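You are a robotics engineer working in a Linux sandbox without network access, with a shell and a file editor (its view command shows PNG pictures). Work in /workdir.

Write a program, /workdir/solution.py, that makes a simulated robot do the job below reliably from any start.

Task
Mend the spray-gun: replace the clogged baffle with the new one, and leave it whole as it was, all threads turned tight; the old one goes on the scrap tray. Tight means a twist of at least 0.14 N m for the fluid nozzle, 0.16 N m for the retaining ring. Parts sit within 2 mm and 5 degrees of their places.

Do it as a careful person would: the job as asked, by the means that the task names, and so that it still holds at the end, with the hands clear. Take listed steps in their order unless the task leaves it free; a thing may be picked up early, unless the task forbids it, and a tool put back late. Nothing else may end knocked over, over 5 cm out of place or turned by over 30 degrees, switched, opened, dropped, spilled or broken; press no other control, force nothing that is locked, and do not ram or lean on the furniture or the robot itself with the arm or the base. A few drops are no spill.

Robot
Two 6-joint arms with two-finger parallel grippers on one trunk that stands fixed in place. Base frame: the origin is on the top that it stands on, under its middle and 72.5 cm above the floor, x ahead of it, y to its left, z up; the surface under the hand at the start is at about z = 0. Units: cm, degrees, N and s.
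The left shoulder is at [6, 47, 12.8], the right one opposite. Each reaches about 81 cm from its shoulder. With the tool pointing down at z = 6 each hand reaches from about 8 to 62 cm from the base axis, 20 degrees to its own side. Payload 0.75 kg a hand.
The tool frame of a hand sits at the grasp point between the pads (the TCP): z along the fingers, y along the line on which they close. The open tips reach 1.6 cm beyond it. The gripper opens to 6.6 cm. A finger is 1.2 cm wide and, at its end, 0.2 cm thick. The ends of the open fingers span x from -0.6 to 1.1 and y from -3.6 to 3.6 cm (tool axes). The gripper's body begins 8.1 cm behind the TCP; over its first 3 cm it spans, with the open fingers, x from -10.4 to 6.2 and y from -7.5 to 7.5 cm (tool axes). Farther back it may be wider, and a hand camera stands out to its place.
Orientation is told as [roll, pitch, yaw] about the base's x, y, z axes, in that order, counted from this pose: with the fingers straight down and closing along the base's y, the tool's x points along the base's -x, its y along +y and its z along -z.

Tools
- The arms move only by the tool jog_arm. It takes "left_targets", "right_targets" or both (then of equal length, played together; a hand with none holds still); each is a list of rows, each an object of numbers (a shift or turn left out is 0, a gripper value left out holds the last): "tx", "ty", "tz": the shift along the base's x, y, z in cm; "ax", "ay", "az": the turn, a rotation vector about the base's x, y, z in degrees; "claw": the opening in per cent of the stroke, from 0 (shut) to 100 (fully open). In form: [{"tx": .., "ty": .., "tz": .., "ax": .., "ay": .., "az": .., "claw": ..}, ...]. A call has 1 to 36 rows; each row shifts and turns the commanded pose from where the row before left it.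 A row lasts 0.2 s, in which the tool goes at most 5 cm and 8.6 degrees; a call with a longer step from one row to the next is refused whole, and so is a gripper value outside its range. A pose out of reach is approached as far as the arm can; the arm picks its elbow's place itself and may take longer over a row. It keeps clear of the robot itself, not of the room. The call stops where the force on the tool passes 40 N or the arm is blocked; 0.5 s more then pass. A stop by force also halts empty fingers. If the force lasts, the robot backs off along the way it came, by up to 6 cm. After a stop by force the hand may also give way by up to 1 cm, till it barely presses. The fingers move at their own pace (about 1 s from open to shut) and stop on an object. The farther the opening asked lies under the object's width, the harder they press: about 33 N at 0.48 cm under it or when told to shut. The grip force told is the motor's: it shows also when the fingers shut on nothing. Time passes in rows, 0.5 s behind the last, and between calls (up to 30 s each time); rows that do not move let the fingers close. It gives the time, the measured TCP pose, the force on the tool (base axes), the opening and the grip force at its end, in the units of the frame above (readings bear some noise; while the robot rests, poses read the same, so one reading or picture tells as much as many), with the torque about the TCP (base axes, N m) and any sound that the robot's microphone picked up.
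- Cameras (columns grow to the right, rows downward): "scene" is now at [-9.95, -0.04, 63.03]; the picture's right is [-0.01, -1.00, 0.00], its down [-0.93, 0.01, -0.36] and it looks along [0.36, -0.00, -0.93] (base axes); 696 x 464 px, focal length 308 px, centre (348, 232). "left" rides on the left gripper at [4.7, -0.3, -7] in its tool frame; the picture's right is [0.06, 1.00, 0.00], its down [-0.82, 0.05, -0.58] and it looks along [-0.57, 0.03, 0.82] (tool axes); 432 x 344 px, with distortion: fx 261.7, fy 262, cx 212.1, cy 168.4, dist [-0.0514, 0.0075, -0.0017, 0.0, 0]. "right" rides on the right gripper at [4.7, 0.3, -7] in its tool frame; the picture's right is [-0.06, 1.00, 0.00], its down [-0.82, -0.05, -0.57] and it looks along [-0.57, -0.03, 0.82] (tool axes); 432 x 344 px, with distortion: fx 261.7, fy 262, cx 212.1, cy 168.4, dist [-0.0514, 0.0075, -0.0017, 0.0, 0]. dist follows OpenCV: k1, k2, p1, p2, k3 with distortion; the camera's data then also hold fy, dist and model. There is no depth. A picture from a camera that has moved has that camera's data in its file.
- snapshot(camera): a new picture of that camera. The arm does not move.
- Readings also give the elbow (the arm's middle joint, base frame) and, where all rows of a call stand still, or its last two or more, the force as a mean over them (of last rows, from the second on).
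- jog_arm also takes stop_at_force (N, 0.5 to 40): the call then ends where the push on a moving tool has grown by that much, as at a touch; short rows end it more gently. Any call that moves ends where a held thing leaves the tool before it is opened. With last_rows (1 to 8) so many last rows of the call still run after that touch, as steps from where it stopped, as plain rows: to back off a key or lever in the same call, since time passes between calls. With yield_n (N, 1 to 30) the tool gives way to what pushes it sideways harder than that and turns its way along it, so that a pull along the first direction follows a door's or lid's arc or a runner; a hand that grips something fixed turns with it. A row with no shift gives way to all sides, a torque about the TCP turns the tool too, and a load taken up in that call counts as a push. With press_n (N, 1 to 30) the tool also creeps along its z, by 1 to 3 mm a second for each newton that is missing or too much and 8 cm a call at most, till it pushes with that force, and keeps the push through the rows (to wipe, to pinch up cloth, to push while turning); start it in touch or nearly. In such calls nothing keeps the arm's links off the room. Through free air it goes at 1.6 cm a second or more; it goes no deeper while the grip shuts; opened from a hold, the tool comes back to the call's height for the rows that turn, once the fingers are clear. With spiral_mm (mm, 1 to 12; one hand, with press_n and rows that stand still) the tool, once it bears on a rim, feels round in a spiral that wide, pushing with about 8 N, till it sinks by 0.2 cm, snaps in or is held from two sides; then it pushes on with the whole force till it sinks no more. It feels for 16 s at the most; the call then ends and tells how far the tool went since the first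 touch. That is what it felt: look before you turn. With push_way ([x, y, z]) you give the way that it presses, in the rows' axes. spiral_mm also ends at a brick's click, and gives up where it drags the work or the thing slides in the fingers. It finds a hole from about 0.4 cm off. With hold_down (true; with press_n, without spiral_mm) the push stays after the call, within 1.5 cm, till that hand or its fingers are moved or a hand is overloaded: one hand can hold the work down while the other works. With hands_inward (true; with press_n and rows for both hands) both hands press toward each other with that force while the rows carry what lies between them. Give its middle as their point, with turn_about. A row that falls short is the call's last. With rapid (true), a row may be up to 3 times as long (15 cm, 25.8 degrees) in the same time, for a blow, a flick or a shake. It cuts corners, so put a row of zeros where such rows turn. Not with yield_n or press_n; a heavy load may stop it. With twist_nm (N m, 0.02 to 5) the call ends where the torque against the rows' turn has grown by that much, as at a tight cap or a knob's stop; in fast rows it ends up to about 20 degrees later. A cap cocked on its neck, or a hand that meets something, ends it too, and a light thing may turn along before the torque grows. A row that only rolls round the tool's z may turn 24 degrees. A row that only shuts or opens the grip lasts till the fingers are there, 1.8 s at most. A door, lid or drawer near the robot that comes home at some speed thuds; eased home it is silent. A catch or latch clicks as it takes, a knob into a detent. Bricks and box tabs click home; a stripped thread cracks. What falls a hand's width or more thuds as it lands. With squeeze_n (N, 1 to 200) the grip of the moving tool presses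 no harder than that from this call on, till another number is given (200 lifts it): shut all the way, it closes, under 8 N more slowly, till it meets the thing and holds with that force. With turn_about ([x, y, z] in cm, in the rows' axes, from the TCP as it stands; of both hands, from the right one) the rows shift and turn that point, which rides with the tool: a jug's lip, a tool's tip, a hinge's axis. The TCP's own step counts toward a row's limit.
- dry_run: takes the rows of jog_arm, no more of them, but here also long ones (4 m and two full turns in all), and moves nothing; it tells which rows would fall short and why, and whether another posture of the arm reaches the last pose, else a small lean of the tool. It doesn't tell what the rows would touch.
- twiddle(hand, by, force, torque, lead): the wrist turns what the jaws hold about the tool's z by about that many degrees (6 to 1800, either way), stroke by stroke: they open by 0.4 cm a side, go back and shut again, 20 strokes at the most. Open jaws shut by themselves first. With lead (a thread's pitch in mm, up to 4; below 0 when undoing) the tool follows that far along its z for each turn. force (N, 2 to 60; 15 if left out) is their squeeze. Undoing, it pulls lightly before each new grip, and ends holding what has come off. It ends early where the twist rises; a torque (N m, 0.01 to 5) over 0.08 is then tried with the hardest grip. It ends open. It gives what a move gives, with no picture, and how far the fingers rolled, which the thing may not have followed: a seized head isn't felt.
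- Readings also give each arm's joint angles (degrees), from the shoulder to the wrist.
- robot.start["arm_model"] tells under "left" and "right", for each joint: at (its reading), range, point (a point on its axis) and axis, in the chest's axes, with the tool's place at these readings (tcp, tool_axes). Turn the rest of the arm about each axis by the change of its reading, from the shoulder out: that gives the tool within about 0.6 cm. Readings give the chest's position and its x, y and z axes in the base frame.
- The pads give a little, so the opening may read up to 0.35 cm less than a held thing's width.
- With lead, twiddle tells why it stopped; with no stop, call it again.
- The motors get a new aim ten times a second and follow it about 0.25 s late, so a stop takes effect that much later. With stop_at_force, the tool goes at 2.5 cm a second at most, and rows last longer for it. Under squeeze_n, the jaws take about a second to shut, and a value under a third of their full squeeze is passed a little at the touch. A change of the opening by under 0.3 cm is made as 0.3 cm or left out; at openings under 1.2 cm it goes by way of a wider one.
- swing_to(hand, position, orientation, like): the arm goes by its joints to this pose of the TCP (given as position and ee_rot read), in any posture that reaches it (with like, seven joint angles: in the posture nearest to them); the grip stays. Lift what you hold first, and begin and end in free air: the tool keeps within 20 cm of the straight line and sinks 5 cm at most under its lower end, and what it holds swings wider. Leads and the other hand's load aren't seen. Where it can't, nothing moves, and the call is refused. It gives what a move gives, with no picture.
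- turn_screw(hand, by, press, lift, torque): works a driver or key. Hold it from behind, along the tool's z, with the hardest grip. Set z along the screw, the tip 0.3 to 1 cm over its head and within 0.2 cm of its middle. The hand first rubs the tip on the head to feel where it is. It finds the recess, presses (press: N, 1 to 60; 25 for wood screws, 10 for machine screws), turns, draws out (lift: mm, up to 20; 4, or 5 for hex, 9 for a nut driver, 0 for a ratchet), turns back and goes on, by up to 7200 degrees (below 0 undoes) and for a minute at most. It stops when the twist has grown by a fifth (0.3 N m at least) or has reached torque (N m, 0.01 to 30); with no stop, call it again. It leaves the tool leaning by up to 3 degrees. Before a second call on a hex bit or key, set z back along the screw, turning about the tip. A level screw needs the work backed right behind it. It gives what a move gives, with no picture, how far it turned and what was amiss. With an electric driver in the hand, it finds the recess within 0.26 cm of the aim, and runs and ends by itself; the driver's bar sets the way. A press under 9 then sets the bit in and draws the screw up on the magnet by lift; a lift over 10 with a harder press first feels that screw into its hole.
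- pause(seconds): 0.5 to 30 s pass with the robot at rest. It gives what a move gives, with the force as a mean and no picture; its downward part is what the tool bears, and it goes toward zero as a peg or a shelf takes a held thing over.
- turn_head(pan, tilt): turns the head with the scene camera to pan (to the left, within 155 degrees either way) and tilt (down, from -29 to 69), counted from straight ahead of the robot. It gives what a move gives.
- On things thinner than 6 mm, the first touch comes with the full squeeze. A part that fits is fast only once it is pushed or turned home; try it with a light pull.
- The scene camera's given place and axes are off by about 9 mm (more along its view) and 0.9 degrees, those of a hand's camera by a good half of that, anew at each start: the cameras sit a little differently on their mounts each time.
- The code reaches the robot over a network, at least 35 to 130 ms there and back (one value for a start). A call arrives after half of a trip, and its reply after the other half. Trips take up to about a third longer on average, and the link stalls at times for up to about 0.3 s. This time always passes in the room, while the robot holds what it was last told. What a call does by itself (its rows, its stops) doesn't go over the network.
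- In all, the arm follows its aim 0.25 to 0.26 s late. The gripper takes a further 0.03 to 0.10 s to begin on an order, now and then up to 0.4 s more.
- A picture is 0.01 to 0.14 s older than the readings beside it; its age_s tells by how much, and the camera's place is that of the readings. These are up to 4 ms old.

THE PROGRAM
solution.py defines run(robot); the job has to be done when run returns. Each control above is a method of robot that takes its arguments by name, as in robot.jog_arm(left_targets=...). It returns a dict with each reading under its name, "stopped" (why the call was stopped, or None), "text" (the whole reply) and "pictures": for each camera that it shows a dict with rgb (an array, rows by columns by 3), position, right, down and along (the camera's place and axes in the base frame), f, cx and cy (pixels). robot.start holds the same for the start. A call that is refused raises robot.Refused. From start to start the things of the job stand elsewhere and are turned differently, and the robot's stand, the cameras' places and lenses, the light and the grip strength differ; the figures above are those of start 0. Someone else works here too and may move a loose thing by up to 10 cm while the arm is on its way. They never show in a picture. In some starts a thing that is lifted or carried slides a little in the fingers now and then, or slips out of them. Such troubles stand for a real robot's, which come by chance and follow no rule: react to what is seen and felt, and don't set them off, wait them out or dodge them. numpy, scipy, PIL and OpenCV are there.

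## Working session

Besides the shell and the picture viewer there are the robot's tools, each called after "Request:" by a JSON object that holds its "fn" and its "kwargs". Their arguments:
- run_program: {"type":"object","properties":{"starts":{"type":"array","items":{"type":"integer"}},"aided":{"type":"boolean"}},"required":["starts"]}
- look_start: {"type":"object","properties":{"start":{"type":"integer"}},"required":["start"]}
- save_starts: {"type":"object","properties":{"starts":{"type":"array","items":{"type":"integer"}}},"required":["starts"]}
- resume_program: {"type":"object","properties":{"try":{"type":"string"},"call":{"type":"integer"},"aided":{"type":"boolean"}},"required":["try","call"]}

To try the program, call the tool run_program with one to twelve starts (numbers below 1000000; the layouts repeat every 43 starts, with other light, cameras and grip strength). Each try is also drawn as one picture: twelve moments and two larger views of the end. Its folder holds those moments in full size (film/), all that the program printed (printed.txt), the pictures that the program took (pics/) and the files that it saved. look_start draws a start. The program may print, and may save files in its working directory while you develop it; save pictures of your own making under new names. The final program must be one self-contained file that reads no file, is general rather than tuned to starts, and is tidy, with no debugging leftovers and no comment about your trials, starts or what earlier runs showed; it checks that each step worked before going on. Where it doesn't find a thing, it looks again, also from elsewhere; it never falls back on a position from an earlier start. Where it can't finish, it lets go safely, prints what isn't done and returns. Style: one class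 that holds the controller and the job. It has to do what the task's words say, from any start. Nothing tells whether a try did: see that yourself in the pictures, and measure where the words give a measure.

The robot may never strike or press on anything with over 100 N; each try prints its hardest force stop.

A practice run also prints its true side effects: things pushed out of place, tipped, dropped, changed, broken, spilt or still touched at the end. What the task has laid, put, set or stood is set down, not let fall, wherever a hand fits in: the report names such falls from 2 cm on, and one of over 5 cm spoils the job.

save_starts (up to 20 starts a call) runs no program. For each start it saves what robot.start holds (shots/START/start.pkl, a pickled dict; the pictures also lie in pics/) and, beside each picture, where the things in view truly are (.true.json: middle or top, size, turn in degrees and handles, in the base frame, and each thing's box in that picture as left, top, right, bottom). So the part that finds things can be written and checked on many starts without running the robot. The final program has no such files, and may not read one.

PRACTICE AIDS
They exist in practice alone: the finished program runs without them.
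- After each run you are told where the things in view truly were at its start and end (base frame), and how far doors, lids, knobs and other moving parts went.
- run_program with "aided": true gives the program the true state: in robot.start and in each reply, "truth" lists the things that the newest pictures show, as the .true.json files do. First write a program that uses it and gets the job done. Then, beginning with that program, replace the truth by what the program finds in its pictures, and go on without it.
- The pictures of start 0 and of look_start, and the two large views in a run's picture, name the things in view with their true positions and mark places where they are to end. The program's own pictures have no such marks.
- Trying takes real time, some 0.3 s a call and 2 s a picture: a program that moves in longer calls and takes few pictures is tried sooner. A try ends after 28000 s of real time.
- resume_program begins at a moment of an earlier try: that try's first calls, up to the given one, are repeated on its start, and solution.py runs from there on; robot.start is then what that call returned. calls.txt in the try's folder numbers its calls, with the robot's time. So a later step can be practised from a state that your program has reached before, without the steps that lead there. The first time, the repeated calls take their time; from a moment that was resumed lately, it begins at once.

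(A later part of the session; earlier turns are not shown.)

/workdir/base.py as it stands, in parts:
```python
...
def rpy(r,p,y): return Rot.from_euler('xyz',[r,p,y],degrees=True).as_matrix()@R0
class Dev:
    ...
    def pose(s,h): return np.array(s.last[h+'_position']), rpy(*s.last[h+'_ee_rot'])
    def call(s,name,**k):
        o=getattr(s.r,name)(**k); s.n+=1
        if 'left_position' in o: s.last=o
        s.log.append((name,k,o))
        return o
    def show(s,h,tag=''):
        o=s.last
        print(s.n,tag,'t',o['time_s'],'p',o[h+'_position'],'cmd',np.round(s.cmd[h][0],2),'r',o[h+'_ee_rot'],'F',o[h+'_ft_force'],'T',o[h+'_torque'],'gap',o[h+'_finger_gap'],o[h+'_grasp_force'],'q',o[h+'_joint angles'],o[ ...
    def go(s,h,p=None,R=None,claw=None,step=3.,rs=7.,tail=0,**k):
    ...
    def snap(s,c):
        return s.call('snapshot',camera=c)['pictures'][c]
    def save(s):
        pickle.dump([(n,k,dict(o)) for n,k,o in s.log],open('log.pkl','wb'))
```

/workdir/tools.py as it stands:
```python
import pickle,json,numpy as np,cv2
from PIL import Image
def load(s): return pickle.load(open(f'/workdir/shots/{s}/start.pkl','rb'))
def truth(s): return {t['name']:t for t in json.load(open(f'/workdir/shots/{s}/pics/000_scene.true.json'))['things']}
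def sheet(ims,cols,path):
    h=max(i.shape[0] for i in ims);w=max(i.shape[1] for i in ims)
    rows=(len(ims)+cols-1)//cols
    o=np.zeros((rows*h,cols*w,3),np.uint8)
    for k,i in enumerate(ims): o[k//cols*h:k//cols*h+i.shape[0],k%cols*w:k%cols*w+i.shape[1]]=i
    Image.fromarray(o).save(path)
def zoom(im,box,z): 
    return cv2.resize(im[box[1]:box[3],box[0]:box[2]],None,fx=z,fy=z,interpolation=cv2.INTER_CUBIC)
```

Request:
{"fn": "run_program", "kwargs": {"starts": [0], "aided": true}}

```text
start 0: the program ran to its end; ended at 21 s after 15 calls; force stops 0; side effects: none; picture: runs/003_start0/film.png
truly, at the start (base frame, cm): new baffle middle [7.1, 25.7, 0.6], turned 157.0 degrees; air cap middle [12.0, 9.0, 15.3], turned -90.0 degrees; retaining ring middle [12.0, 9.0, 12.7], turned -90.0 degrees; scrap tray middle [20.8, -19.5, 1.4], turned -122.0 degrees; leaflet middle [38.8, 17.1, 13.3], turned -84.0 degrees
truly, at the end (base frame, cm): new baffle middle [7.1, 25.7, 0.6], turned 157.0 degrees; air cap middle [12.0, 9.0, 15.3], turned -90.0 degrees; fluid nozzle middle [12.0, 9.0, 14.8], turned -90.0 degrees; retaining ring middle [12.0, 9.0, 12.7], turned -90.0 degrees; scrap tray middle [20.8, -19.5, 1.4], turned -122.0 degrees; leaflet middle [38.8, 17.1, 13.3], turned -84.0 degrees
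0
left_joint angles: [55.3, 3.0, 0.0, 71.9, -0.1, 105.3, 55.1]
left_elbow: [10.3, 40.79, 42.5]
right_position: [30.02, -46.99, 32.6]
right_ee_rot: [0.0, 0.5, -0.2]
right_ft_force: [-1.2, 0.1, -1.7]
right_torque: [0.0, -0.14, 0.01]
right_finger_gap: 6.6
right_grasp_force: 0.1
right_joint angles: [0.0, -19.3, 0.0, 90.8, 0.0, 109.0, 0.1]
right_elbow: [1.7, -46.99, 43.09]
left joints allow a turn about the tool's z of: [230.0, -120.0]
chest position: [-0.0, -0.01, 12.82]
chest axes: [[1.0, 0.0, 0.0], [0.0, 1.0, 0.0], [0.0, 0.0, 1.0]]
head pan, tilt: [-0.4, 68.8]
2  t 3.3 p [26.86, 12.14, 22.31] cmd [27. 12. 22.] r [0.1, -20.0, 0.0] F [0.8, -1.2, 3.1] T [0.12, 0.1, 0.01] gap 6.6 0.0 q [68.1, 3.2, 0.0, 89.3, -18.7, 80.3, 70.0] None
3  t 4.7 p [26.91, 23.69, 21.71] cmd [27. 24. 22.] r [1.0, -19.9, -0.5] F [2.7, -4.4, 3.2] T [0.16, 0.06, 0.06] gap 6.6 0.0 q [59.1, -15.7, 0.0, 111.1, -18.0, 75.6, 61.9] None
4  t 7.5 p [16.16, 14.26, 27.03] cmd [16. 14. 27.] r [-0.2, -0.1, -69.5] F [-1.5, 6.4, -4.2] T [-0.11, -0.12, 0.02] gap 6.6 0.0 q [72.6, -2.8, 0.0, 85.2, 0.2, 97.5, 3.1] None
5  t 8.7 p [12.16, 9.24, 22.48] cmd [12.  9. 22.] r [-0.3, -0.2, -70.0] F [0.5, -0.5, 3.1] T [0.2, 0.01, -0.02] gap 6.6 0.1 q [80.6, 4.3, 0.0, 85.4, 0.3, 90.0, 10.6] None
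6  t 9.4 p [12.09, 9.1, 19.59] cmd [12.  9. 19.] r [-0.3, -0.4, -70.0] F [0.5, -0.5, 3.1] T [0.12, 0.03, -0.03] gap 6.6 0.0 q [80.7, 4.6, 0.0, 90.4, 0.3, 84.5, 10.7] None
taken
9  t 11.9 p [11.87, 9.18, 19.03] cmd [12.  9. 19.] r [-0.8, -0.3, -129.8] F [-1.1, 3.7, -1.2] T [-0.15, -0.01, -0.04] gap 6.6 0.1 q [80.8, 5.0, 0.0, 91.0, 0.7, 84.4, -49.1] None
10  t 14.1 p [11.87, 9.19, 18.97] cmd [12.  9. 19.] r [-1.3, -0.9, -179.6] F [-0.6, 6.9, -4.0] T [-0.18, 0.05, 0.04] gap 6.6 0.1 q [80.8, 5.7, 0.0, 90.3, 0.7, 85.4, -98.9] None
11  t 17.3 p [11.89, 8.99, 21.12] cmd [12.  9. 22.] r [-0.7, 1.1, -90.5] F [0.3, 1.8, -4.4] T [-0.11, 0.01, 0.01] gap 6.6 0.1 q [80.9, 5.7, 0.0, 86.2, 0.5, 89.4, -9.7] None
12  t 18.4 p [11.75, 16.62, 21.66] cmd [12. 17. 22.] r [-0.7, 0.7, -90.3] F [1.0, -6.2, 3.0] T [0.11, 0.06, 0.05] gap 6.6 0.1 q [78.9, -8.8, 0.0, 102.2, 0.5, 87.6, -11.5] None
13  t 19.6 p [11.78, 17.09, 14.7] cmd [12. 17. 14.] r [-0.4, -0.6, -90.2] F [-0.2, -0.4, 4.0] T [0.14, -0.02, -0.01] gap 6.6 0.1 q [78.8, -8.3, 0.0, 115.1, 0.5, 72.7, -11.6] None
14  t 20.8 p [11.74, 20.14, 10.06] cmd [12. 20. 10.] r [-0.8, -18.9, -90.3] F [0.8, -5.5, -0.2] T [0.11, -0.01, -0.06] gap 6.6 0.1 q [73.5, -21.1, 0.0, 139.0, 8.7, 44.6, -22.2] None
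```

```bash
cd /workdir; ls runs/003_start0 runs/003_start0/pics runs/003_start0/film; head -c 3000 runs/003_start0/printed.txt; cat runs/003_start0/calls.txt | cut -c1-200
```

```text
runs/003_start0:
calls.txt
film
film.png
log.pkl
pics
printed.txt
solution.py

runs/003_start0/film:
00_0s.png
01_0s.png
02_7s.png
03_7s.png
04_10s.png
05_10s.png
06_17s.png
07_17s.png
08_21s.png
09_21s.png
10_21s.png
11_21s.png

runs/003_start0/pics:
000_left.json
000_left.png
000_right.json
000_right.png
000_scene.json
000_scene.png
008_left.json
008_left.png
009_scene.json
009_scene.png
017_scene.json
017_scene.png
[{'name': 'new baffle', 'centre': [7.1, 25.7, 0.6], 'size': [3.4, 3.4, 1.2], 'yaw': 157.0, 'tilt': 0, 'foot_top_z': [0.0, 1.2]}, {'name': 'air cap', 'centre': [12.0, 9.0, 15.3], 'size': [3.5, 3.5, 3.0], 'yaw': -90.0, 'tilt': 0, 'foot_top_z': [13.8, 16.8]}, {'name': 'retaining ring', 'centre': [12.0, 9.0, 12.7], 'size': [4.8, 4.8, 3.8], 'yaw': -90.0, 'tilt': 0, 'foot_top_z': [10.8, 14.7]}, {'name': 'scrap tray', 'centre': [20.8, -19.5, 1.4], 'size': [13.0, 10.0, 2.8], 'yaw': -122.0, 'tilt': 0, 'foot_top_z': [0.0, 2.8]}, {'name': 'leaflet', 'centre': [38.8, 17.1, 13.3], 'size': [42.0, 19.3, 26.5], 'yaw': -84.0, 'tilt': 0, 'foot_top_z': [0.0, 26.5]}]
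1  t 2.0 p [26.76, 17.09, 30.27] cmd [27. 17. 30.] r [0.3, 0.0, -0.1] F [-2.6, 6.3, -5.3] T [-0.05, 0.03, -0.02] gap 6.6 0.0 q [55.3, 3.0, 0.0, 71.9, -0.1, 105.3, 55.1] None
dict_keys(['stopped', 'text', 'time_s', 'left_position', 'left_ee_rot', 'left_ft_force', 'left_torque', 'left_finger_gap', 'left_grasp_force', 'left_joint angles', 'left_elbow', 'right_position', 'right_ee_rot', 'right_ft_force', 'right_torque', 'right_finger_gap', 'right_grasp_force', 'right_joint angles', 'right_elbow', "left joints allow a turn about the tool's z of", 'chest position', 'chest axes', 'head pan, tilt', 'truth', 'pictures']) dict_keys([])
time_s: 2.0
left_position: [26.76, 17.09, 30.27]
left_ee_rot: [0.3, 0.0, -0.1]
left_ft_force: [-2.6, 6.3, -5.3]
left_torque: [-0.05, 0.03, -0.02]
left_finger_gap: 6.6
left_grasp_force: 0.0
left_joint angles: [55.3, 3.0, 0.0, 71.9, -0.1, 105.3, 55.1]
left_elbow: [10.3, 40.79, 42.5]
right_position: [30.02, -46.99, 32.6]
right_ee_rot: [0.0, 0.5, -0.2]
right_ft_force: [-1.2, 0.1, -1.7]
right_torque: [0.0, -0.14, 0.01]
right_finger_gap: 6.6
right_grasp_force: 0.1
right_joint angles: [0.0, -19.3, 0.0, 90.8, 0.0, 109.0, 0.1]
right_elbow: [1.7, -46.99, 43.09]
left joints allow a turn about the tool's z of: [230.0, -120.0]
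chest position: [-0.0, -0.01, 12.82]
chest axes: [[1.0, 0.0, 0.0], [0.0, 1.0, 0.0], [0.0, 0.0, 1.0]]
head pan, tilt: [-0.4, 68.8]
2  t 3.3 p [26.86, 12.14, 22.31] cmd [27. 12. 22.] r [0.1, -20.0, 0.0] F [0.8, -1.2, 3.1] T [0.12, 0.1, 0.01] gap 6.6 0.0 q [68.1, 3.2, 0.0, 89.3, -18.7, 80.3, 70.0] None
3  t 4.7 p [26.91, 23.69, 21.71] cmd [27. 24. 22.] r [1.0, -19.9, -0.5] F [2.7, -4.4, 3.2] T [0.16, 0.06, 0.06] gap 6.6 0.0 q [59.1, -15.7, 0.0, 111.1, -18.0, 75.6, 61.9] None
4  t 7.5 p [16.16, 14.26, 27.03] cmd [16. 14. 27.] r [-0.2, -0.1, -69.5] F [-1.5, 6.4, -4.2] T [-0.11, -0.12, 0.02] gap 6.6 0.0 q [72.6, -2.8, 0.0, 85.2, 0.2, 97.5, 3.1] None
5  t 8.7 p [12.16, 9.24, 22.48] cmd [12.  9. 22.] r [-0.3, -0.2, -70.0] F [0.5, -0.5, 3.1] T [0.2, 0.01, -0.02] gap 6.6 0.1 q [80.6, 4.3, 0.0, 85.4, 0.3, 90.0, 10.6] None
6  t 9.4 p [12.09, 9.1, 19.59] cmd [12.  9. 19.] r [-0.3, -0.4, -70.0] F [0.5, -0.5, 3.1] T [0.12, 0.03, -0.03] gap 6.6 0.0 q [80.7, 4.6, 0.0, 90.4, 0.3, 84.5, 10.7] None
taken
9  t 11.9 p [11.87, 9.18, 19.03] cmd [12.  9. 19.] r [-0.8, -0.3, -129.8] F [-1.1, 3.7, 1 2.0 s jog_arm
2 3.3 s jog_arm
3 4.7 s jog_arm
4 7.5 s jog_arm
5 8.7 s jog_arm
6 9.4 s jog_arm
7 9.5 s snapshot
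8 9.5 s snapshot
9 11.9 s jog_arm
10 14.1 s jog_arm
11 17.3 s jog_arm
12 18.4 s jog_arm
13 19.6 s jog_arm
14 20.8 s jog_arm
15 20.8 s snapshot
```

View /workdir/runs/003_start0/film.png

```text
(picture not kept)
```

```bash
cd /workdir; cat > e1.py <<'E'
def run(robot):
    d=Dev(robot)
    def v(p,R):
        d.go('left',p,R); d.snap('left'); d.show('left')
    try:
        d.go('left',[27,17,30])
        v([33,10,23],rpy(0,-10,0))
        v([33,19,23],rpy(0,-10,0))
        v([27,24,16],rpy(0,-10,0))
        v([27,14,16],rpy(0,-10,0))
        d.go('left',[22,14,27],rpy(0,0,-70))
        v([12,9,22],rpy(0,0,-70))
        v([12,9,19],rpy(0,0,-90))
        v([12,9,19],rpy(0,0,-180))
        v([12,9,19],rpy(0,0,0))
        v([12,9,19],rpy(0,0,90))
        d.go('left',[12,9,22],rpy(0,0,-90))
        v([12,15,22],rpy(0,0,-90))
        v([12,16,15],rpy(0,0,-90))
        v([12,17,10],rpy(0,-20,-90))
        d.snap('scene')
    finally: d.save()
E
cat base.py e1.py > solution.py
```

```text
(no output)
```

Request:
{"fn": "run_program", "kwargs": {"starts": [0], "aided": true}}

```text
start 0: the program ran to its end; ended at 35 s after 28 calls; force stops 0; side effects: none; picture: runs/004_start0/film.png
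truly, at the start (base frame, cm): new baffle middle [7.1, 25.7, 0.6], turned 157.0 degrees; air cap middle [12.0, 9.0, 15.3], turned -90.0 degrees; retaining ring middle [12.0, 9.0, 12.7], turned -90.0 degrees; scrap tray middle [20.8, -19.5, 1.4], turned -122.0 degrees; leaflet middle [38.8, 17.1, 13.3], turned -84.0 degrees
truly, at the end (base frame, cm): new baffle middle [7.1, 25.7, 0.6], turned 157.0 degrees; air cap middle [12.0, 9.0, 15.3], turned -90.0 degrees; retaining ring middle [12.0, 9.0, 12.7], turned -90.0 degrees; scrap tray middle [20.8, -19.5, 1.4], turned -122.0 degrees; leaflet middle [38.8, 17.1, 13.3], turned -84.0 degrees
3  t 3.3 p [32.74, 10.4, 22.98] cmd [33. 10. 23.] r [0.6, -9.8, 0.1] F [-3.9, 7.3, -3.0] T [0.11, 0.13, -0.03] gap 6.6 0.0 q [57.6, 15.4, 0.0, 69.8, -8.6, 90.1, 57.4] None
5  t 4.6 p [33.01, 18.67, 22.28] cmd [33. 19. 23.] r [1.3, -9.6, -0.1] F [4.1, -4.6, 2.8] T [0.16, 0.06, 0.04] gap 6.6 0.1 q [50.6, 2.5, 0.0, 88.6, -8.2, 83.8, 51.1] None
7  t 6.0 p [27.0, 23.99, 15.74] cmd [27. 24. 16.] r [0.9, -9.7, 0.1] F [4.3, -4.4, 1.3] T [0.08, 0.13, 0.01] gap 6.6 0.0 q [52.9, -10.6, 0.0, 116.0, -8.8, 69.7, 55.7] None
9  t 7.4 p [26.79, 14.52, 15.95] cmd [27. 14. 16.] r [0.1, -10.2, -0.1] F [-2.4, 5.6, -1.7] T [-0.16, -0.03, -0.03] gap 6.6 0.1 q [62.0, 3.1, 0.0, 100.0, -9.5, 72.3, 64.5] None
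12  t 11.8 p [12.18, 9.16, 22.46] cmd [12.  9. 22.] r [-0.2, -0.5, -70.0] F [0.1, -1.4, 3.4] T [0.18, 0.0, 0.01] gap 6.6 0.0 q [80.7, 4.3, 0.0, 85.5, 0.2, 89.8, 10.6] None
14  t 13.2 p [12.08, 9.06, 19.47] cmd [12.  9. 19.] r [-0.1, -0.5, -89.6] F [0.2, -1.7, 2.9] T [0.15, 0.0, 0.03] gap 6.6 0.0 q [80.8, 4.7, 0.0, 90.6, 0.2, 84.2, -8.8] None
16  t 16.4 p [11.86, 9.26, 19.03] cmd [12.  9. 19.] r [-1.1, -1.0, -179.9] F [-1.7, 5.5, -2.7] T [0.0, 0.01, -0.01] gap 6.6 0.1 q [80.8, 5.5, 0.0, 90.4, 0.7, 85.3, -99.3] None
18  t 22.2 p [11.92, 9.09, 18.75] cmd [12.  9. 19.] r [0.8, -0.6, -0.3] F [-0.7, 2.7, -1.6] T [-0.12, -0.07, -0.02] gap 6.6 0.0 q [81.5, 5.5, 0.0, 90.9, -0.7, 84.2, 81.2] None
20  t 25.5 p [11.85, 9.28, 19.1] cmd [12.  9. 19.] r [-0.2, -1.7, 89.4] F [-2.6, 7.0, -3.6] T [-0.17, -0.09, -0.01] gap 6.6 0.1 q [81.4, 5.7, 0.0, 90.1, -0.4, 85.8, 170.8] None
23  t 32.3 p [12.04, 14.73, 21.75] cmd [12. 15. 22.] r [-0.5, 0.9, -89.9] F [0.3, -6.5, 2.7] T [0.17, 0.0, -0.01] gap 6.6 0.0 q [79.2, -5.2, 0.0, 98.0, 0.4, 88.2, -10.7] None
25  t 33.5 p [12.01, 15.98, 15.03] cmd [12. 16. 15.] r [-0.5, 0.6, -89.9] F [1.2, -4.4, 2.8] T [0.13, -0.07, -0.01] gap 6.6 0.0 q [78.8, -5.6, 0.0, 111.6, 0.4, 74.8, -11.2] None
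27  t 34.7 p [11.91, 17.11, 9.98] cmd [12. 17. 10.] r [-0.8, -19.0, -90.1] F [0.6, -5.9, -0.2] T [0.11, 0.0, 0.01] gap 6.6 0.2 q [75.2, -15.2, 0.0, 133.9, 8.0, 43.4, -20.0] None
```

```bash
cd /workdir; cat >> tools.py <<'E'
def log(run): return pickle.load(open(f'/workdir/runs/{run}/log.pkl','rb'))
def pics(run,cam=None):
    return [p for n,k,o in log(run) if n=='snapshot' for c,p in o['pictures'].items() if cam in(None,c)]
E
python3 -c "
from tools import *
P=pics('004_start0','left')
sheet([p['rgb'][::-1,::-1] for p in P],4,'tmp/a.png')
"
```

```text
(no output)
```

View /workdir/tmp/a.png

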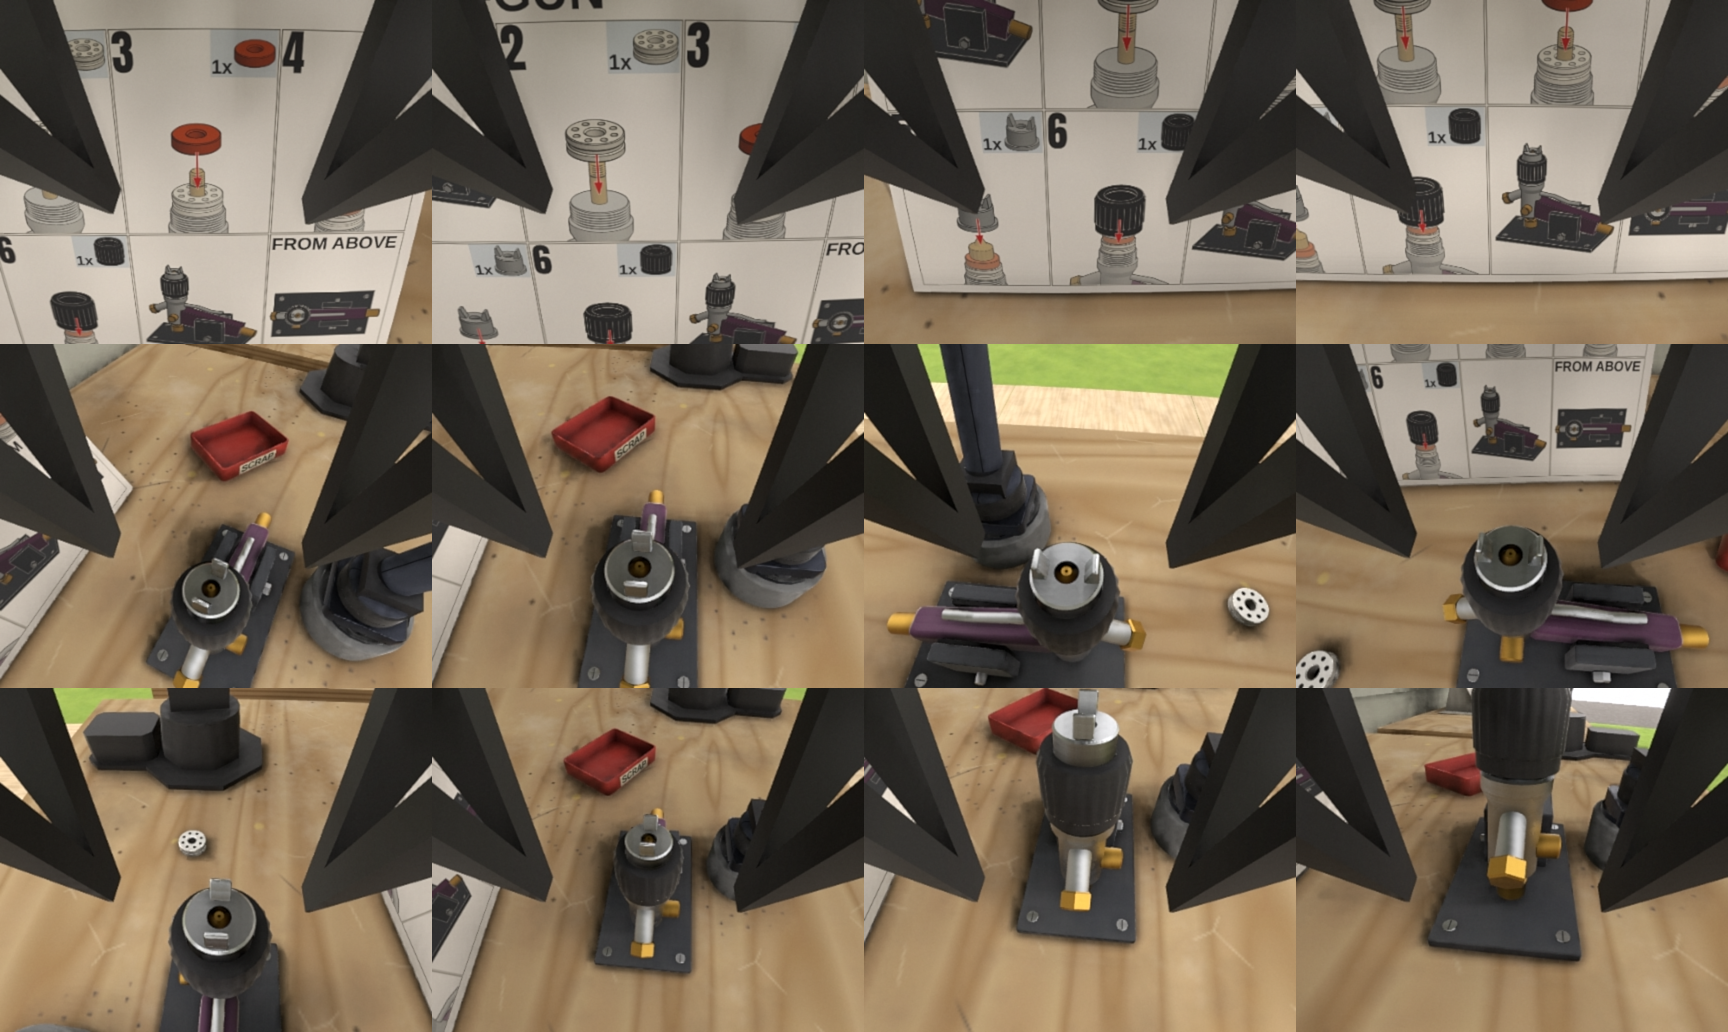

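```bash
cd /workdir; python3 -c "
from tools import *
P=pics('004_start0','left')
f=lambda i:P[i]['rgb'][::-1,::-1]
sheet([zoom(f(10),(140,0,300,270),4),zoom(f(11),(120,0,300,280),4),zoom(f(9),(150,100,280,300),4)],3,'tmp/a.png')
sheet([zoom(f(1),(120,100,230,250),4),zoom(f(0),(150,100,260,250),4),zoom(f(2),(80,110,190,290),4),zoom(f(2),(200,160,310,290),4)],4,'tmp/b.png')
"
```

```text
(no output)
```

View /workdir/tmp/a.png

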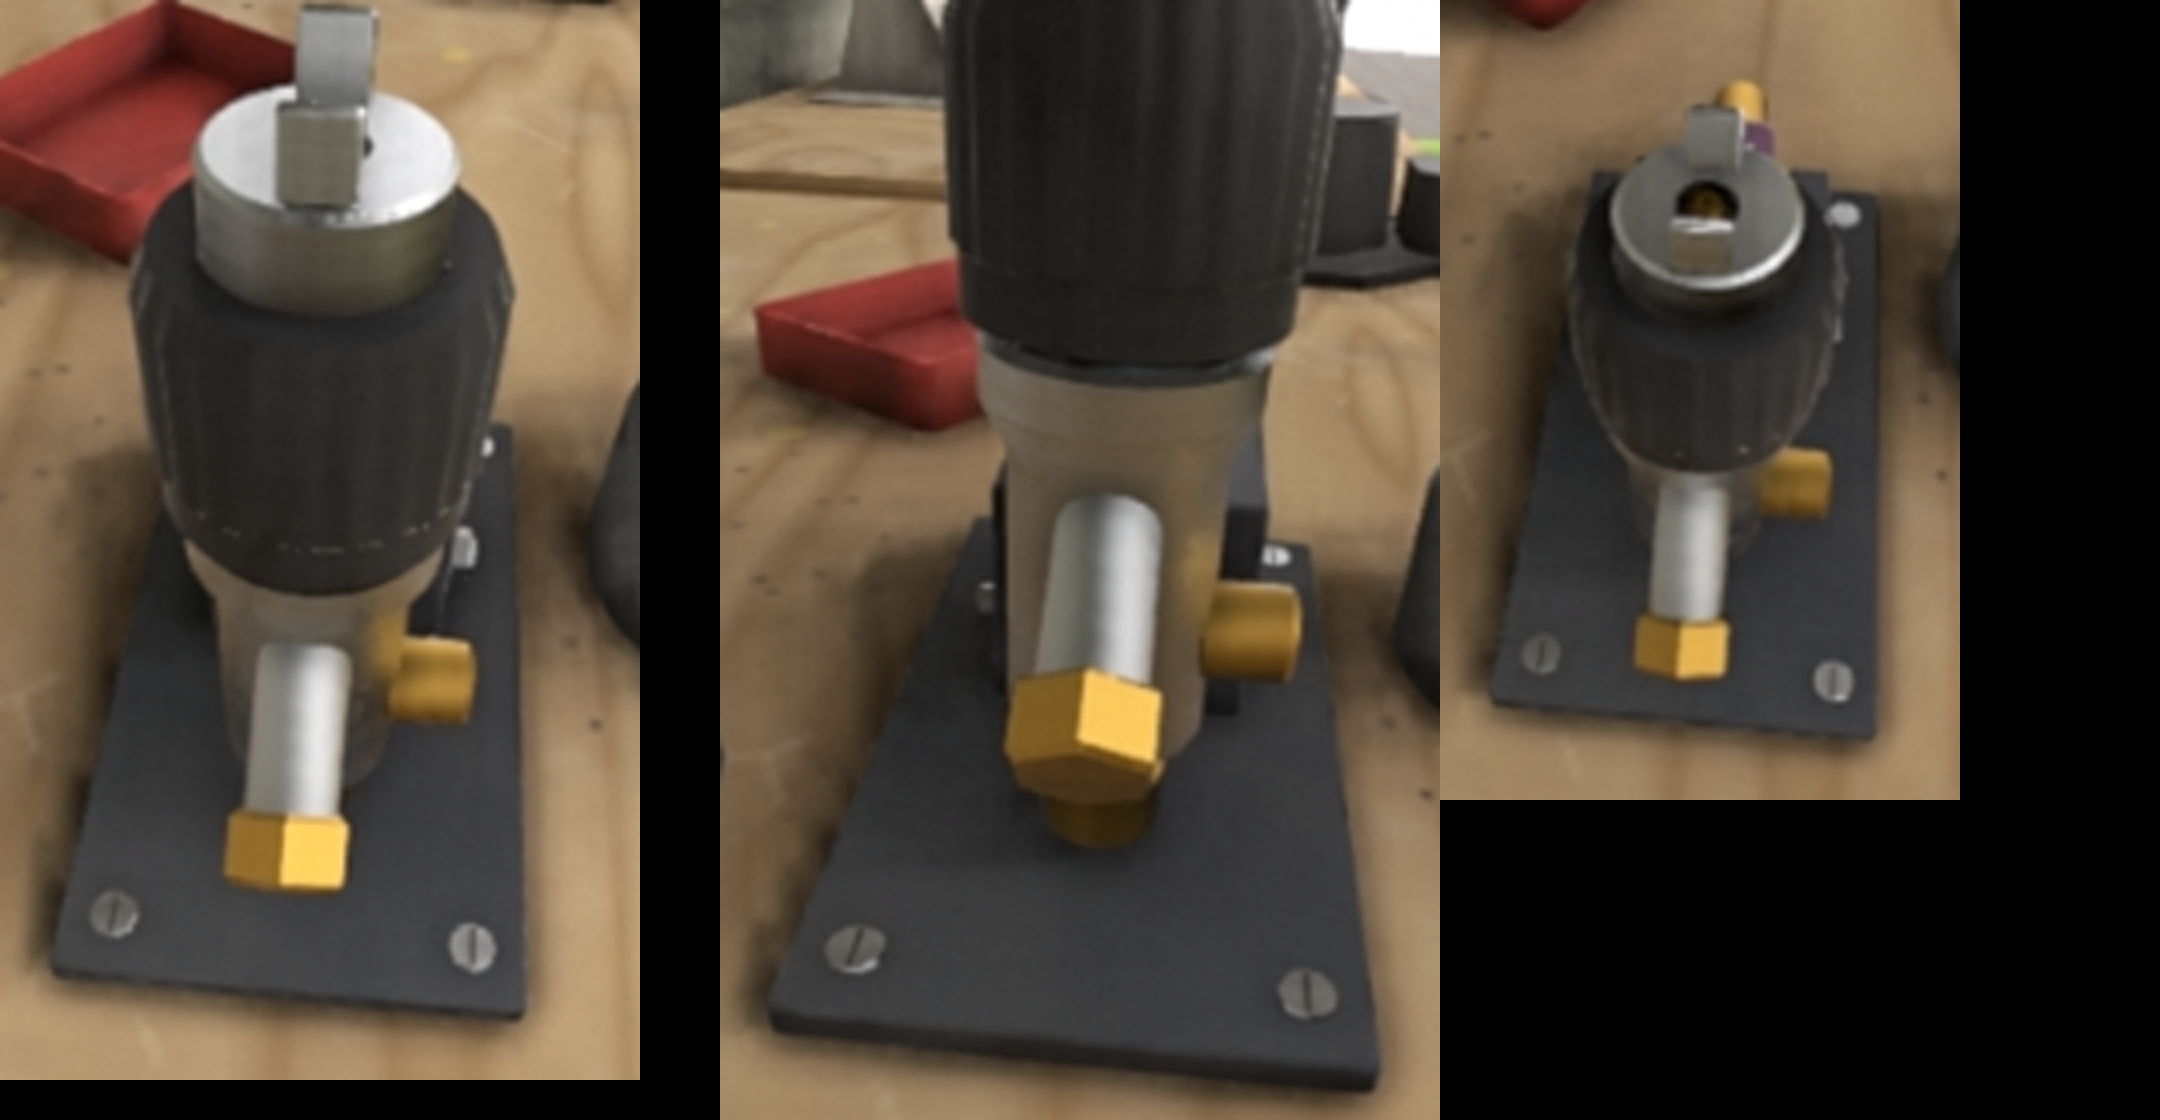

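View /workdir/tmp/b.png

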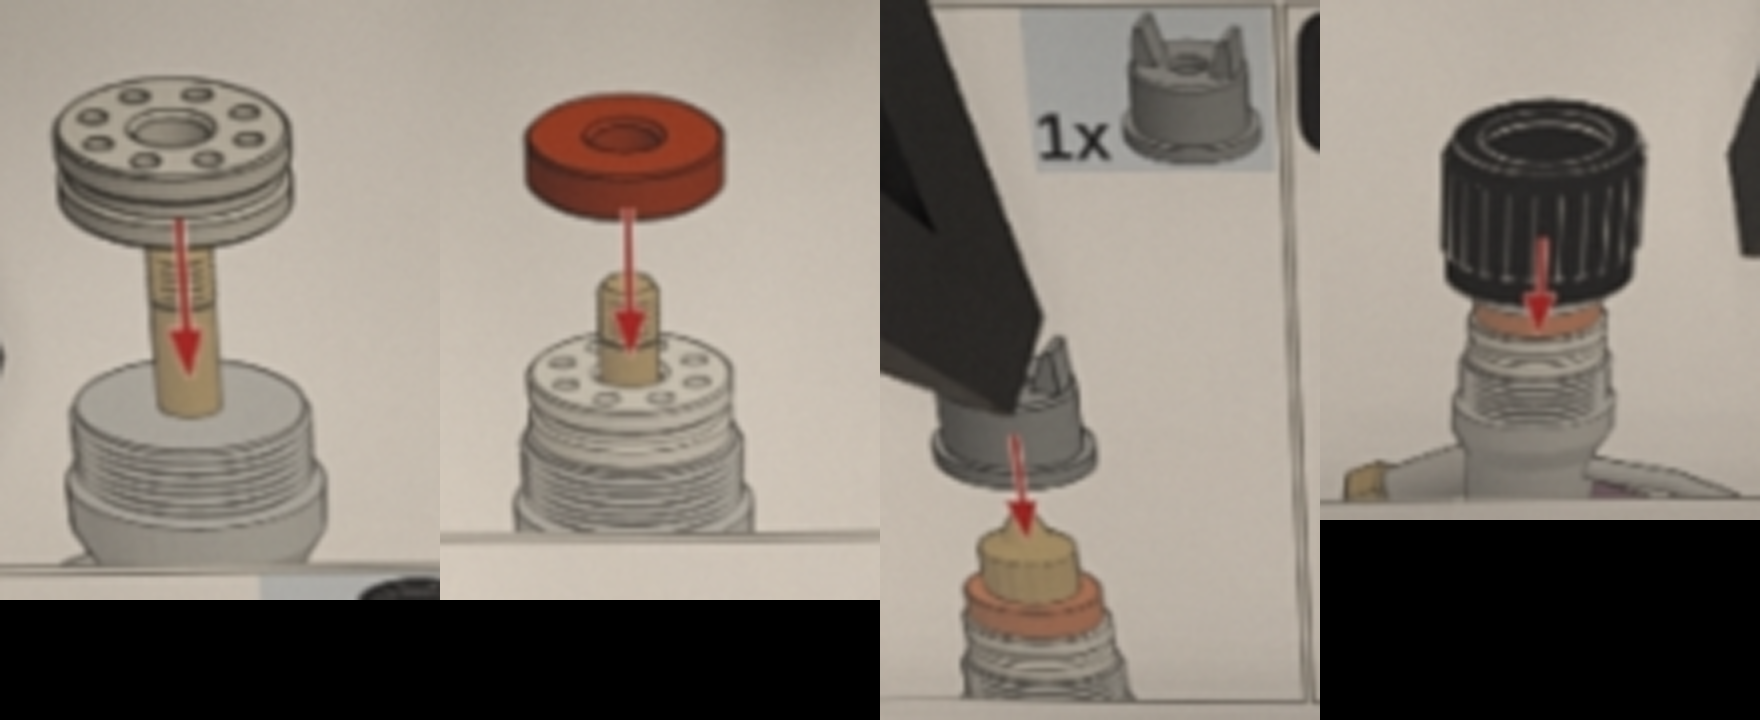

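```bash
cd /workdir; cat >> base.py <<'E'
    def truth(s,names=None):
        for t in s.last.get('truth',[]):
            if t['name'] not in('leaflet','scrap tray') and (names is None or t['name'] in names): print('     ',t['name'],t['centre'],t['size'],t['yaw'],t['tilt'],t['foot_top_z'])
    def exact(s,h,p,R,n=2,**k):
        p=np.array(p,float)
        s.go(h,p,R,**k)
        for i in range(n):
            pm,Rm=s.pose(h)
            s.go(h,s.cmd[h][0]+(p-pm),R@Rm.T@s.cmd[h][1])
    def tw(s,h,**k):
        o=s.call('twiddle',hand=h,**k); s.cmd[h]=s.pose(h); s.show(h,'tw')
        print('   ',{a:b for a,b in o.items() if not a.startswith(('left_','right_','chest','head','text','truth','pictures','time'))})
        return o
E
cat > e1.py <<'E'
def run(robot):
    d=Dev(robot); h='left'
    try:
        d.go(h,[22,14,27],rpy(0,0,-70))
        d.exact(h,[12,9,19],rpy(0,0,-90)); d.snap(h)
        d.exact(h,[12,9,13.0],rpy(0,0,-90)); d.show(h); d.snap(h); d.truth()
        d.go(h,claw=0); d.show(h); d.snap(h)
        o=d.tw(h,by=-360,force=30,lead=-1.5); print(o['text']); d.snap(h); d.truth()
        o=d.tw(h,by=-360,force=30,lead=-1.5); d.snap(h); d.truth()
        o=d.tw(h,by=-720,force=30,lead=-1.5); d.snap(h); d.truth()
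        d.snap('scene'); d.truth()
    finally: d.save()
E
cat base.py e1.py > solution.py
```

```text
(no output)
```

Request:
{"fn": "run_program", "kwargs": {"starts": [0], "aided": true}}

```text
start 0: the program ran to its end; ended at 166 s after 18 calls; force stops 0; side effects: none; picture: runs/005_start0/film.png
truly, at the start (base frame, cm): new baffle middle [7.1, 25.7, 0.6], turned 157.0 degrees; air cap middle [12.0, 9.0, 15.3], turned -90.0 degrees; retaining ring middle [12.0, 9.0, 12.7], turned -90.0 degrees; scrap tray middle [20.8, -19.5, 1.4], turned -122.0 degrees; leaflet middle [38.8, 17.1, 13.3], turned -84.0 degrees
truly, at the end (base frame, cm): new baffle middle [7.1, 25.7, 0.6], turned 157.0 degrees; air cap middle [12.1, 9.0, 15.3], turned -86.0 degrees; retaining ring middle [12.0, 9.0, 13.3], turned -12.0 degrees; scrap tray middle [20.8, -19.5, 1.4], turned -122.0 degrees; leaflet middle [38.8, 17.1, 13.3], turned -84.0 degrees
pped': None, 'fingers rolled': -360.0, 'strokes': 5}
time_s: 54.8
left_position: [12.19, 9.1, 12.93]
left_ee_rot: [-0.4, 0.8, -90.5]
left_ft_force: [-1.5, 2.2, -1.3]
left_mean force: [-0.74, 2.38, -1.43]
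left_torque: [-0.14, -0.03, 0.01]
left_finger_gap: 6.6
left_grasp_force: 0.0
left_joint angles: [80.6, 7.9, 0.0, 99.2, 0.2, 73.8, -10.0]
left_elbow: [7.62, 37.11, 41.69]
right_position: [29.98, -47.0, 32.58]
right_ee_rot: [0.0, 0.7, -0.2]
right_ft_force: [0.7, -0.7, -0.7]
right_mean force: [0.03, 0.29, -0.15]
right_torque: [-0.02, -0.02, 0.01]
right_finger_gap: 6.6
right_grasp_force: 0.1
right_joint angles: [0.0, -19.2, 0.0, 90.8, 0.0, 109.1, 0.1]
right_elbow: [1.79, -47.01, 43.11]
chest position: [-0.0, -0.01, 12.82]
chest axes: [[1.0, 0.0, 0.0], [0.0, 1.0, 0.0], [0.0, 0.0, 1.0]]
head pan, tilt: [-0.4, 68.8]
fingers rolled: -360.0
strokes: 5
      new baffle [7.1, 25.7, 0.6] [3.4, 3.4, 1.2] 157.0 0 [0.0, 1.2]
      air cap [12.0, 9.0, 15.3] [3.5, 3.5, 3.0] -90.0 0 [13.8, 16.8]
      fluid nozzle [12.0, 9.0, 14.8] [2.2, 2.2, 2.1] -90.0 0 [13.8, 15.9]
      retaining ring [12.0, 9.0, 12.9] [4.8, 4.8, 3.8] -90.0 0 [11.0, 14.9]
14 tw t 92.2 p [12.19, 9.03, 13.23] cmd [12.19  9.03 13.23] r [-0.8, 0.8, -92.8] F [-0.5, 2.4, -0.6] T [-0.13, -0.05, 0.03] gap 6.6 0.1 q [80.5, 8.0, 0.0, 98.5, 0.6, 74.6, -12.5] None
    {'stopped': None, 'fingers rolled': -360.0, 'strokes': 4}
      new baffle [7.1, 25.7, 0.6] [3.4, 3.4, 1.2] 157.0 0 [0.0, 1.2]
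      air cap [12.0, 9.0, 15.3] [3.5, 3.5, 3.0] -90.0 0 [13.8, 16.8]
      fluid nozzle [12.0, 9.0, 14.8] [2.2, 2.2, 2.1] -90.0 0 [13.8, 15.9]
      retaining ring [12.0, 9.0, 13.1] [4.8, 4.8, 3.8] -91.0 0 [11.2, 15.1]
16 tw t 166.3 p [12.21, 8.78, 12.93] cmd [12.21  8.78 12.93] r [1.7, -1.0, 91.1] F [0.0, -1.0, -0.1] T [-0.09, -0.08, 0.01] gap 6.56 0.1 q [80.0, 8.7, 0.0, 98.1, 1.6, 74.4, 170.6] None
    {'stopped': None, 'fingers rolled': -435.0, 'strokes': 5}
      new baffle [7.1, 25.7, 0.6] [3.4, 3.4, 1.2] 157.0 0 [0.0, 1.2]
      air cap [12.1, 9.0, 15.3] [3.5, 3.5, 3.0] -86.0 0 [13.8, 16.8]
      fluid nozzle [12.0, 9.0, 14.8] [2.2, 2.2, 2.1] -90.0 0 [13.8, 15.9]
      retaining ring [12.0, 9.0, 13.3] [4.8, 4.8, 3.8] -12.0 0 [11.4, 15.3]
      new baffle [7.1, 25.7, 0.6] [3.4, 3.4, 1.2] 157.0 0 [0.0, 1.2]
      air cap [12.1, 9.0, 15.3] [3.5, 3.5, 3.0] -86.0 0 [13.8, 16.8]
      fluid nozzle [12.0, 9.0, 14.8] [2.2, 2.2, 2.1] -90.0 0 [13.8, 15.9]
      retaining ring [12.0, 9.0, 13.3] [4.8, 4.8, 3.8] -12.0 0 [11.4, 15.3]
```

```bash
cd /workdir; head -22 runs/005_start0/printed.txt | cut -c1-260; python3 -c "
from tools import *
P=pics('005_start0','left')
sheet([p['rgb'][::-1,::-1] for p in P],3,'tmp/a.png')
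"
```

```text
8  t 8.6 p [11.98, 9.06, 12.73] cmd [12.23  8.85 12.63] r [-0.1, 0.3, -90.3] F [-0.8, 4.1, -0.8] T [-0.16, 0.02, 0.01] gap 6.6 0.0 q [81.0, 7.7, 0.0, 99.8, 0.1, 72.9, -9.3] None
      new baffle [7.1, 25.7, 0.6] [3.4, 3.4, 1.2] 157.0 0 [0.0, 1.2]
      air cap [12.0, 9.0, 15.3] [3.5, 3.5, 3.0] -90.0 0 [13.8, 16.8]
      fluid nozzle [12.0, 9.0, 14.8] [2.2, 2.2, 2.1] -90.0 0 [13.8, 15.9]
      retaining ring [12.0, 9.0, 12.7] [4.8, 4.8, 3.8] -90.0 0 [10.8, 14.7]
10  t 10.3 p [12.17, 9.02, 12.74] cmd [12.23  8.85 12.63] r [0.3, 0.3, -89.9] F [0.6, 4.2, -1.0] T [-0.18, 0.02, -0.03] gap 4.68 32.6 q [80.9, 7.8, 0.0, 99.7, -0.3, 72.8, -8.9] None
12 tw t 54.8 p [12.19, 9.1, 12.93] cmd [12.19  9.1  12.93] r [-0.4, 0.8, -90.5] F [-1.5, 2.2, -1.3] T [-0.14, -0.03, 0.01] gap 6.6 0.0 q [80.6, 7.9, 0.0, 99.2, 0.2, 73.8, -10.0] None
    {'stopped': None, 'fingers rolled': -360.0, 'strokes': 5}
time_s: 54.8
left_position: [12.19, 9.1, 12.93]
left_ee_rot: [-0.4, 0.8, -90.5]
left_ft_force: [-1.5, 2.2, -1.3]
left_mean force: [-0.74, 2.38, -1.43]
left_torque: [-0.14, -0.03, 0.01]
left_finger_gap: 6.6
left_grasp_force: 0.0
left_joint angles: [80.6, 7.9, 0.0, 99.2, 0.2, 73.8, -10.0]
left_elbow: [7.62, 37.11, 41.69]
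right_position: [29.98, -47.0, 32.58]
right_ee_rot: [0.0, 0.7, -0.2]
right_ft_force: [0.7, -0.7, -0.7]
right_mean force: [0.03, 0.29, -0.15]
```

View /workdir/tmp/a.png

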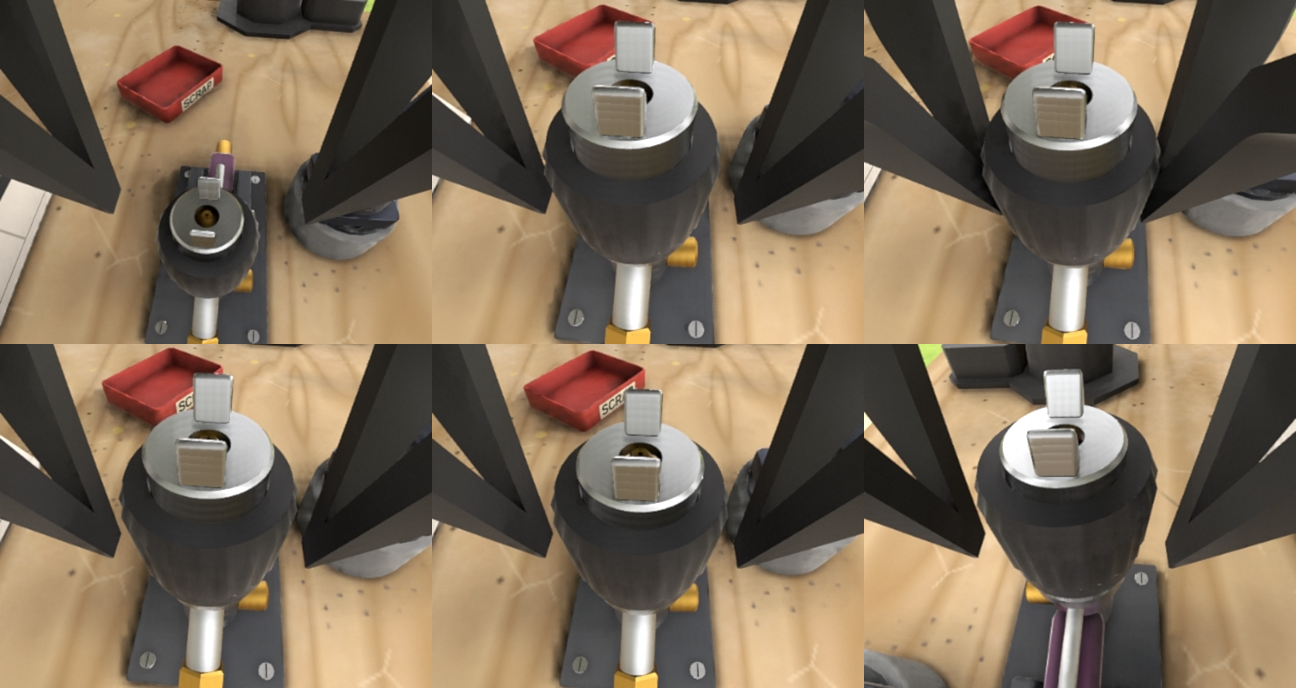

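```bash
cd /workdir; cat > e1.py <<'E'
def run(robot):
    d=Dev(robot); h='left'
    R=rpy(0,0,-90)
    def park(p,z):
        d.go(h,[p[0],p[1],22],R); d.snap(h)
        d.go(h,[p[0],p[1],z+3],R); d.go(h,[p[0],p[1],z-1],R,step=.4,stop_at_force=6); d.show(h,'down'); d.snap(h); d.truth()
        d.go(h,claw=90); d.go(h,[p[0],p[1],7],R); d.snap(h); d.truth(); d.go(h,[p[0],p[1],22],R)
    try:
        d.go(h,[12.1,9,13.3],rpy(0,0,60)); d.go(h,[12.1,9,13.3],R); d.exact(h,[12.2,9,13.3],R); d.snap(h)
        d.go(h,claw=0); d.show(h)
        for z in (14.5,15.5,17,19,22):
            d.go(h,[12.2,9,z],step=.5,stop_at_force=15); d.show(h,'lift'); d.snap(h); d.truth()
            if d.last['stopped']: return
        park([20,33],1.9)
        d.exact(h,[12.2,9,20],R); d.snap(h)
        d.exact(h,[12.2,9,16.0],R); d.snap(h)
        d.go(h,claw=0); d.show(h); d.snap(h)
        for z in (17.5,19,22):
            d.go(h,[12.2,9,z],step=.5,stop_at_force=15); d.show(h,'lift'); d.snap(h); d.truth()
        park([20,24],2.2)
        d.exact(h,[12.2,9,20],R); d.snap(h)
        d.exact(h,[12.2,9,15.4],R); d.snap(h)
        d.go(h,claw=0); d.show(h); d.snap(h); d.truth()
    finally: d.save()
E
cat base.py e1.py > solution.py
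```

```text
(no output)
```

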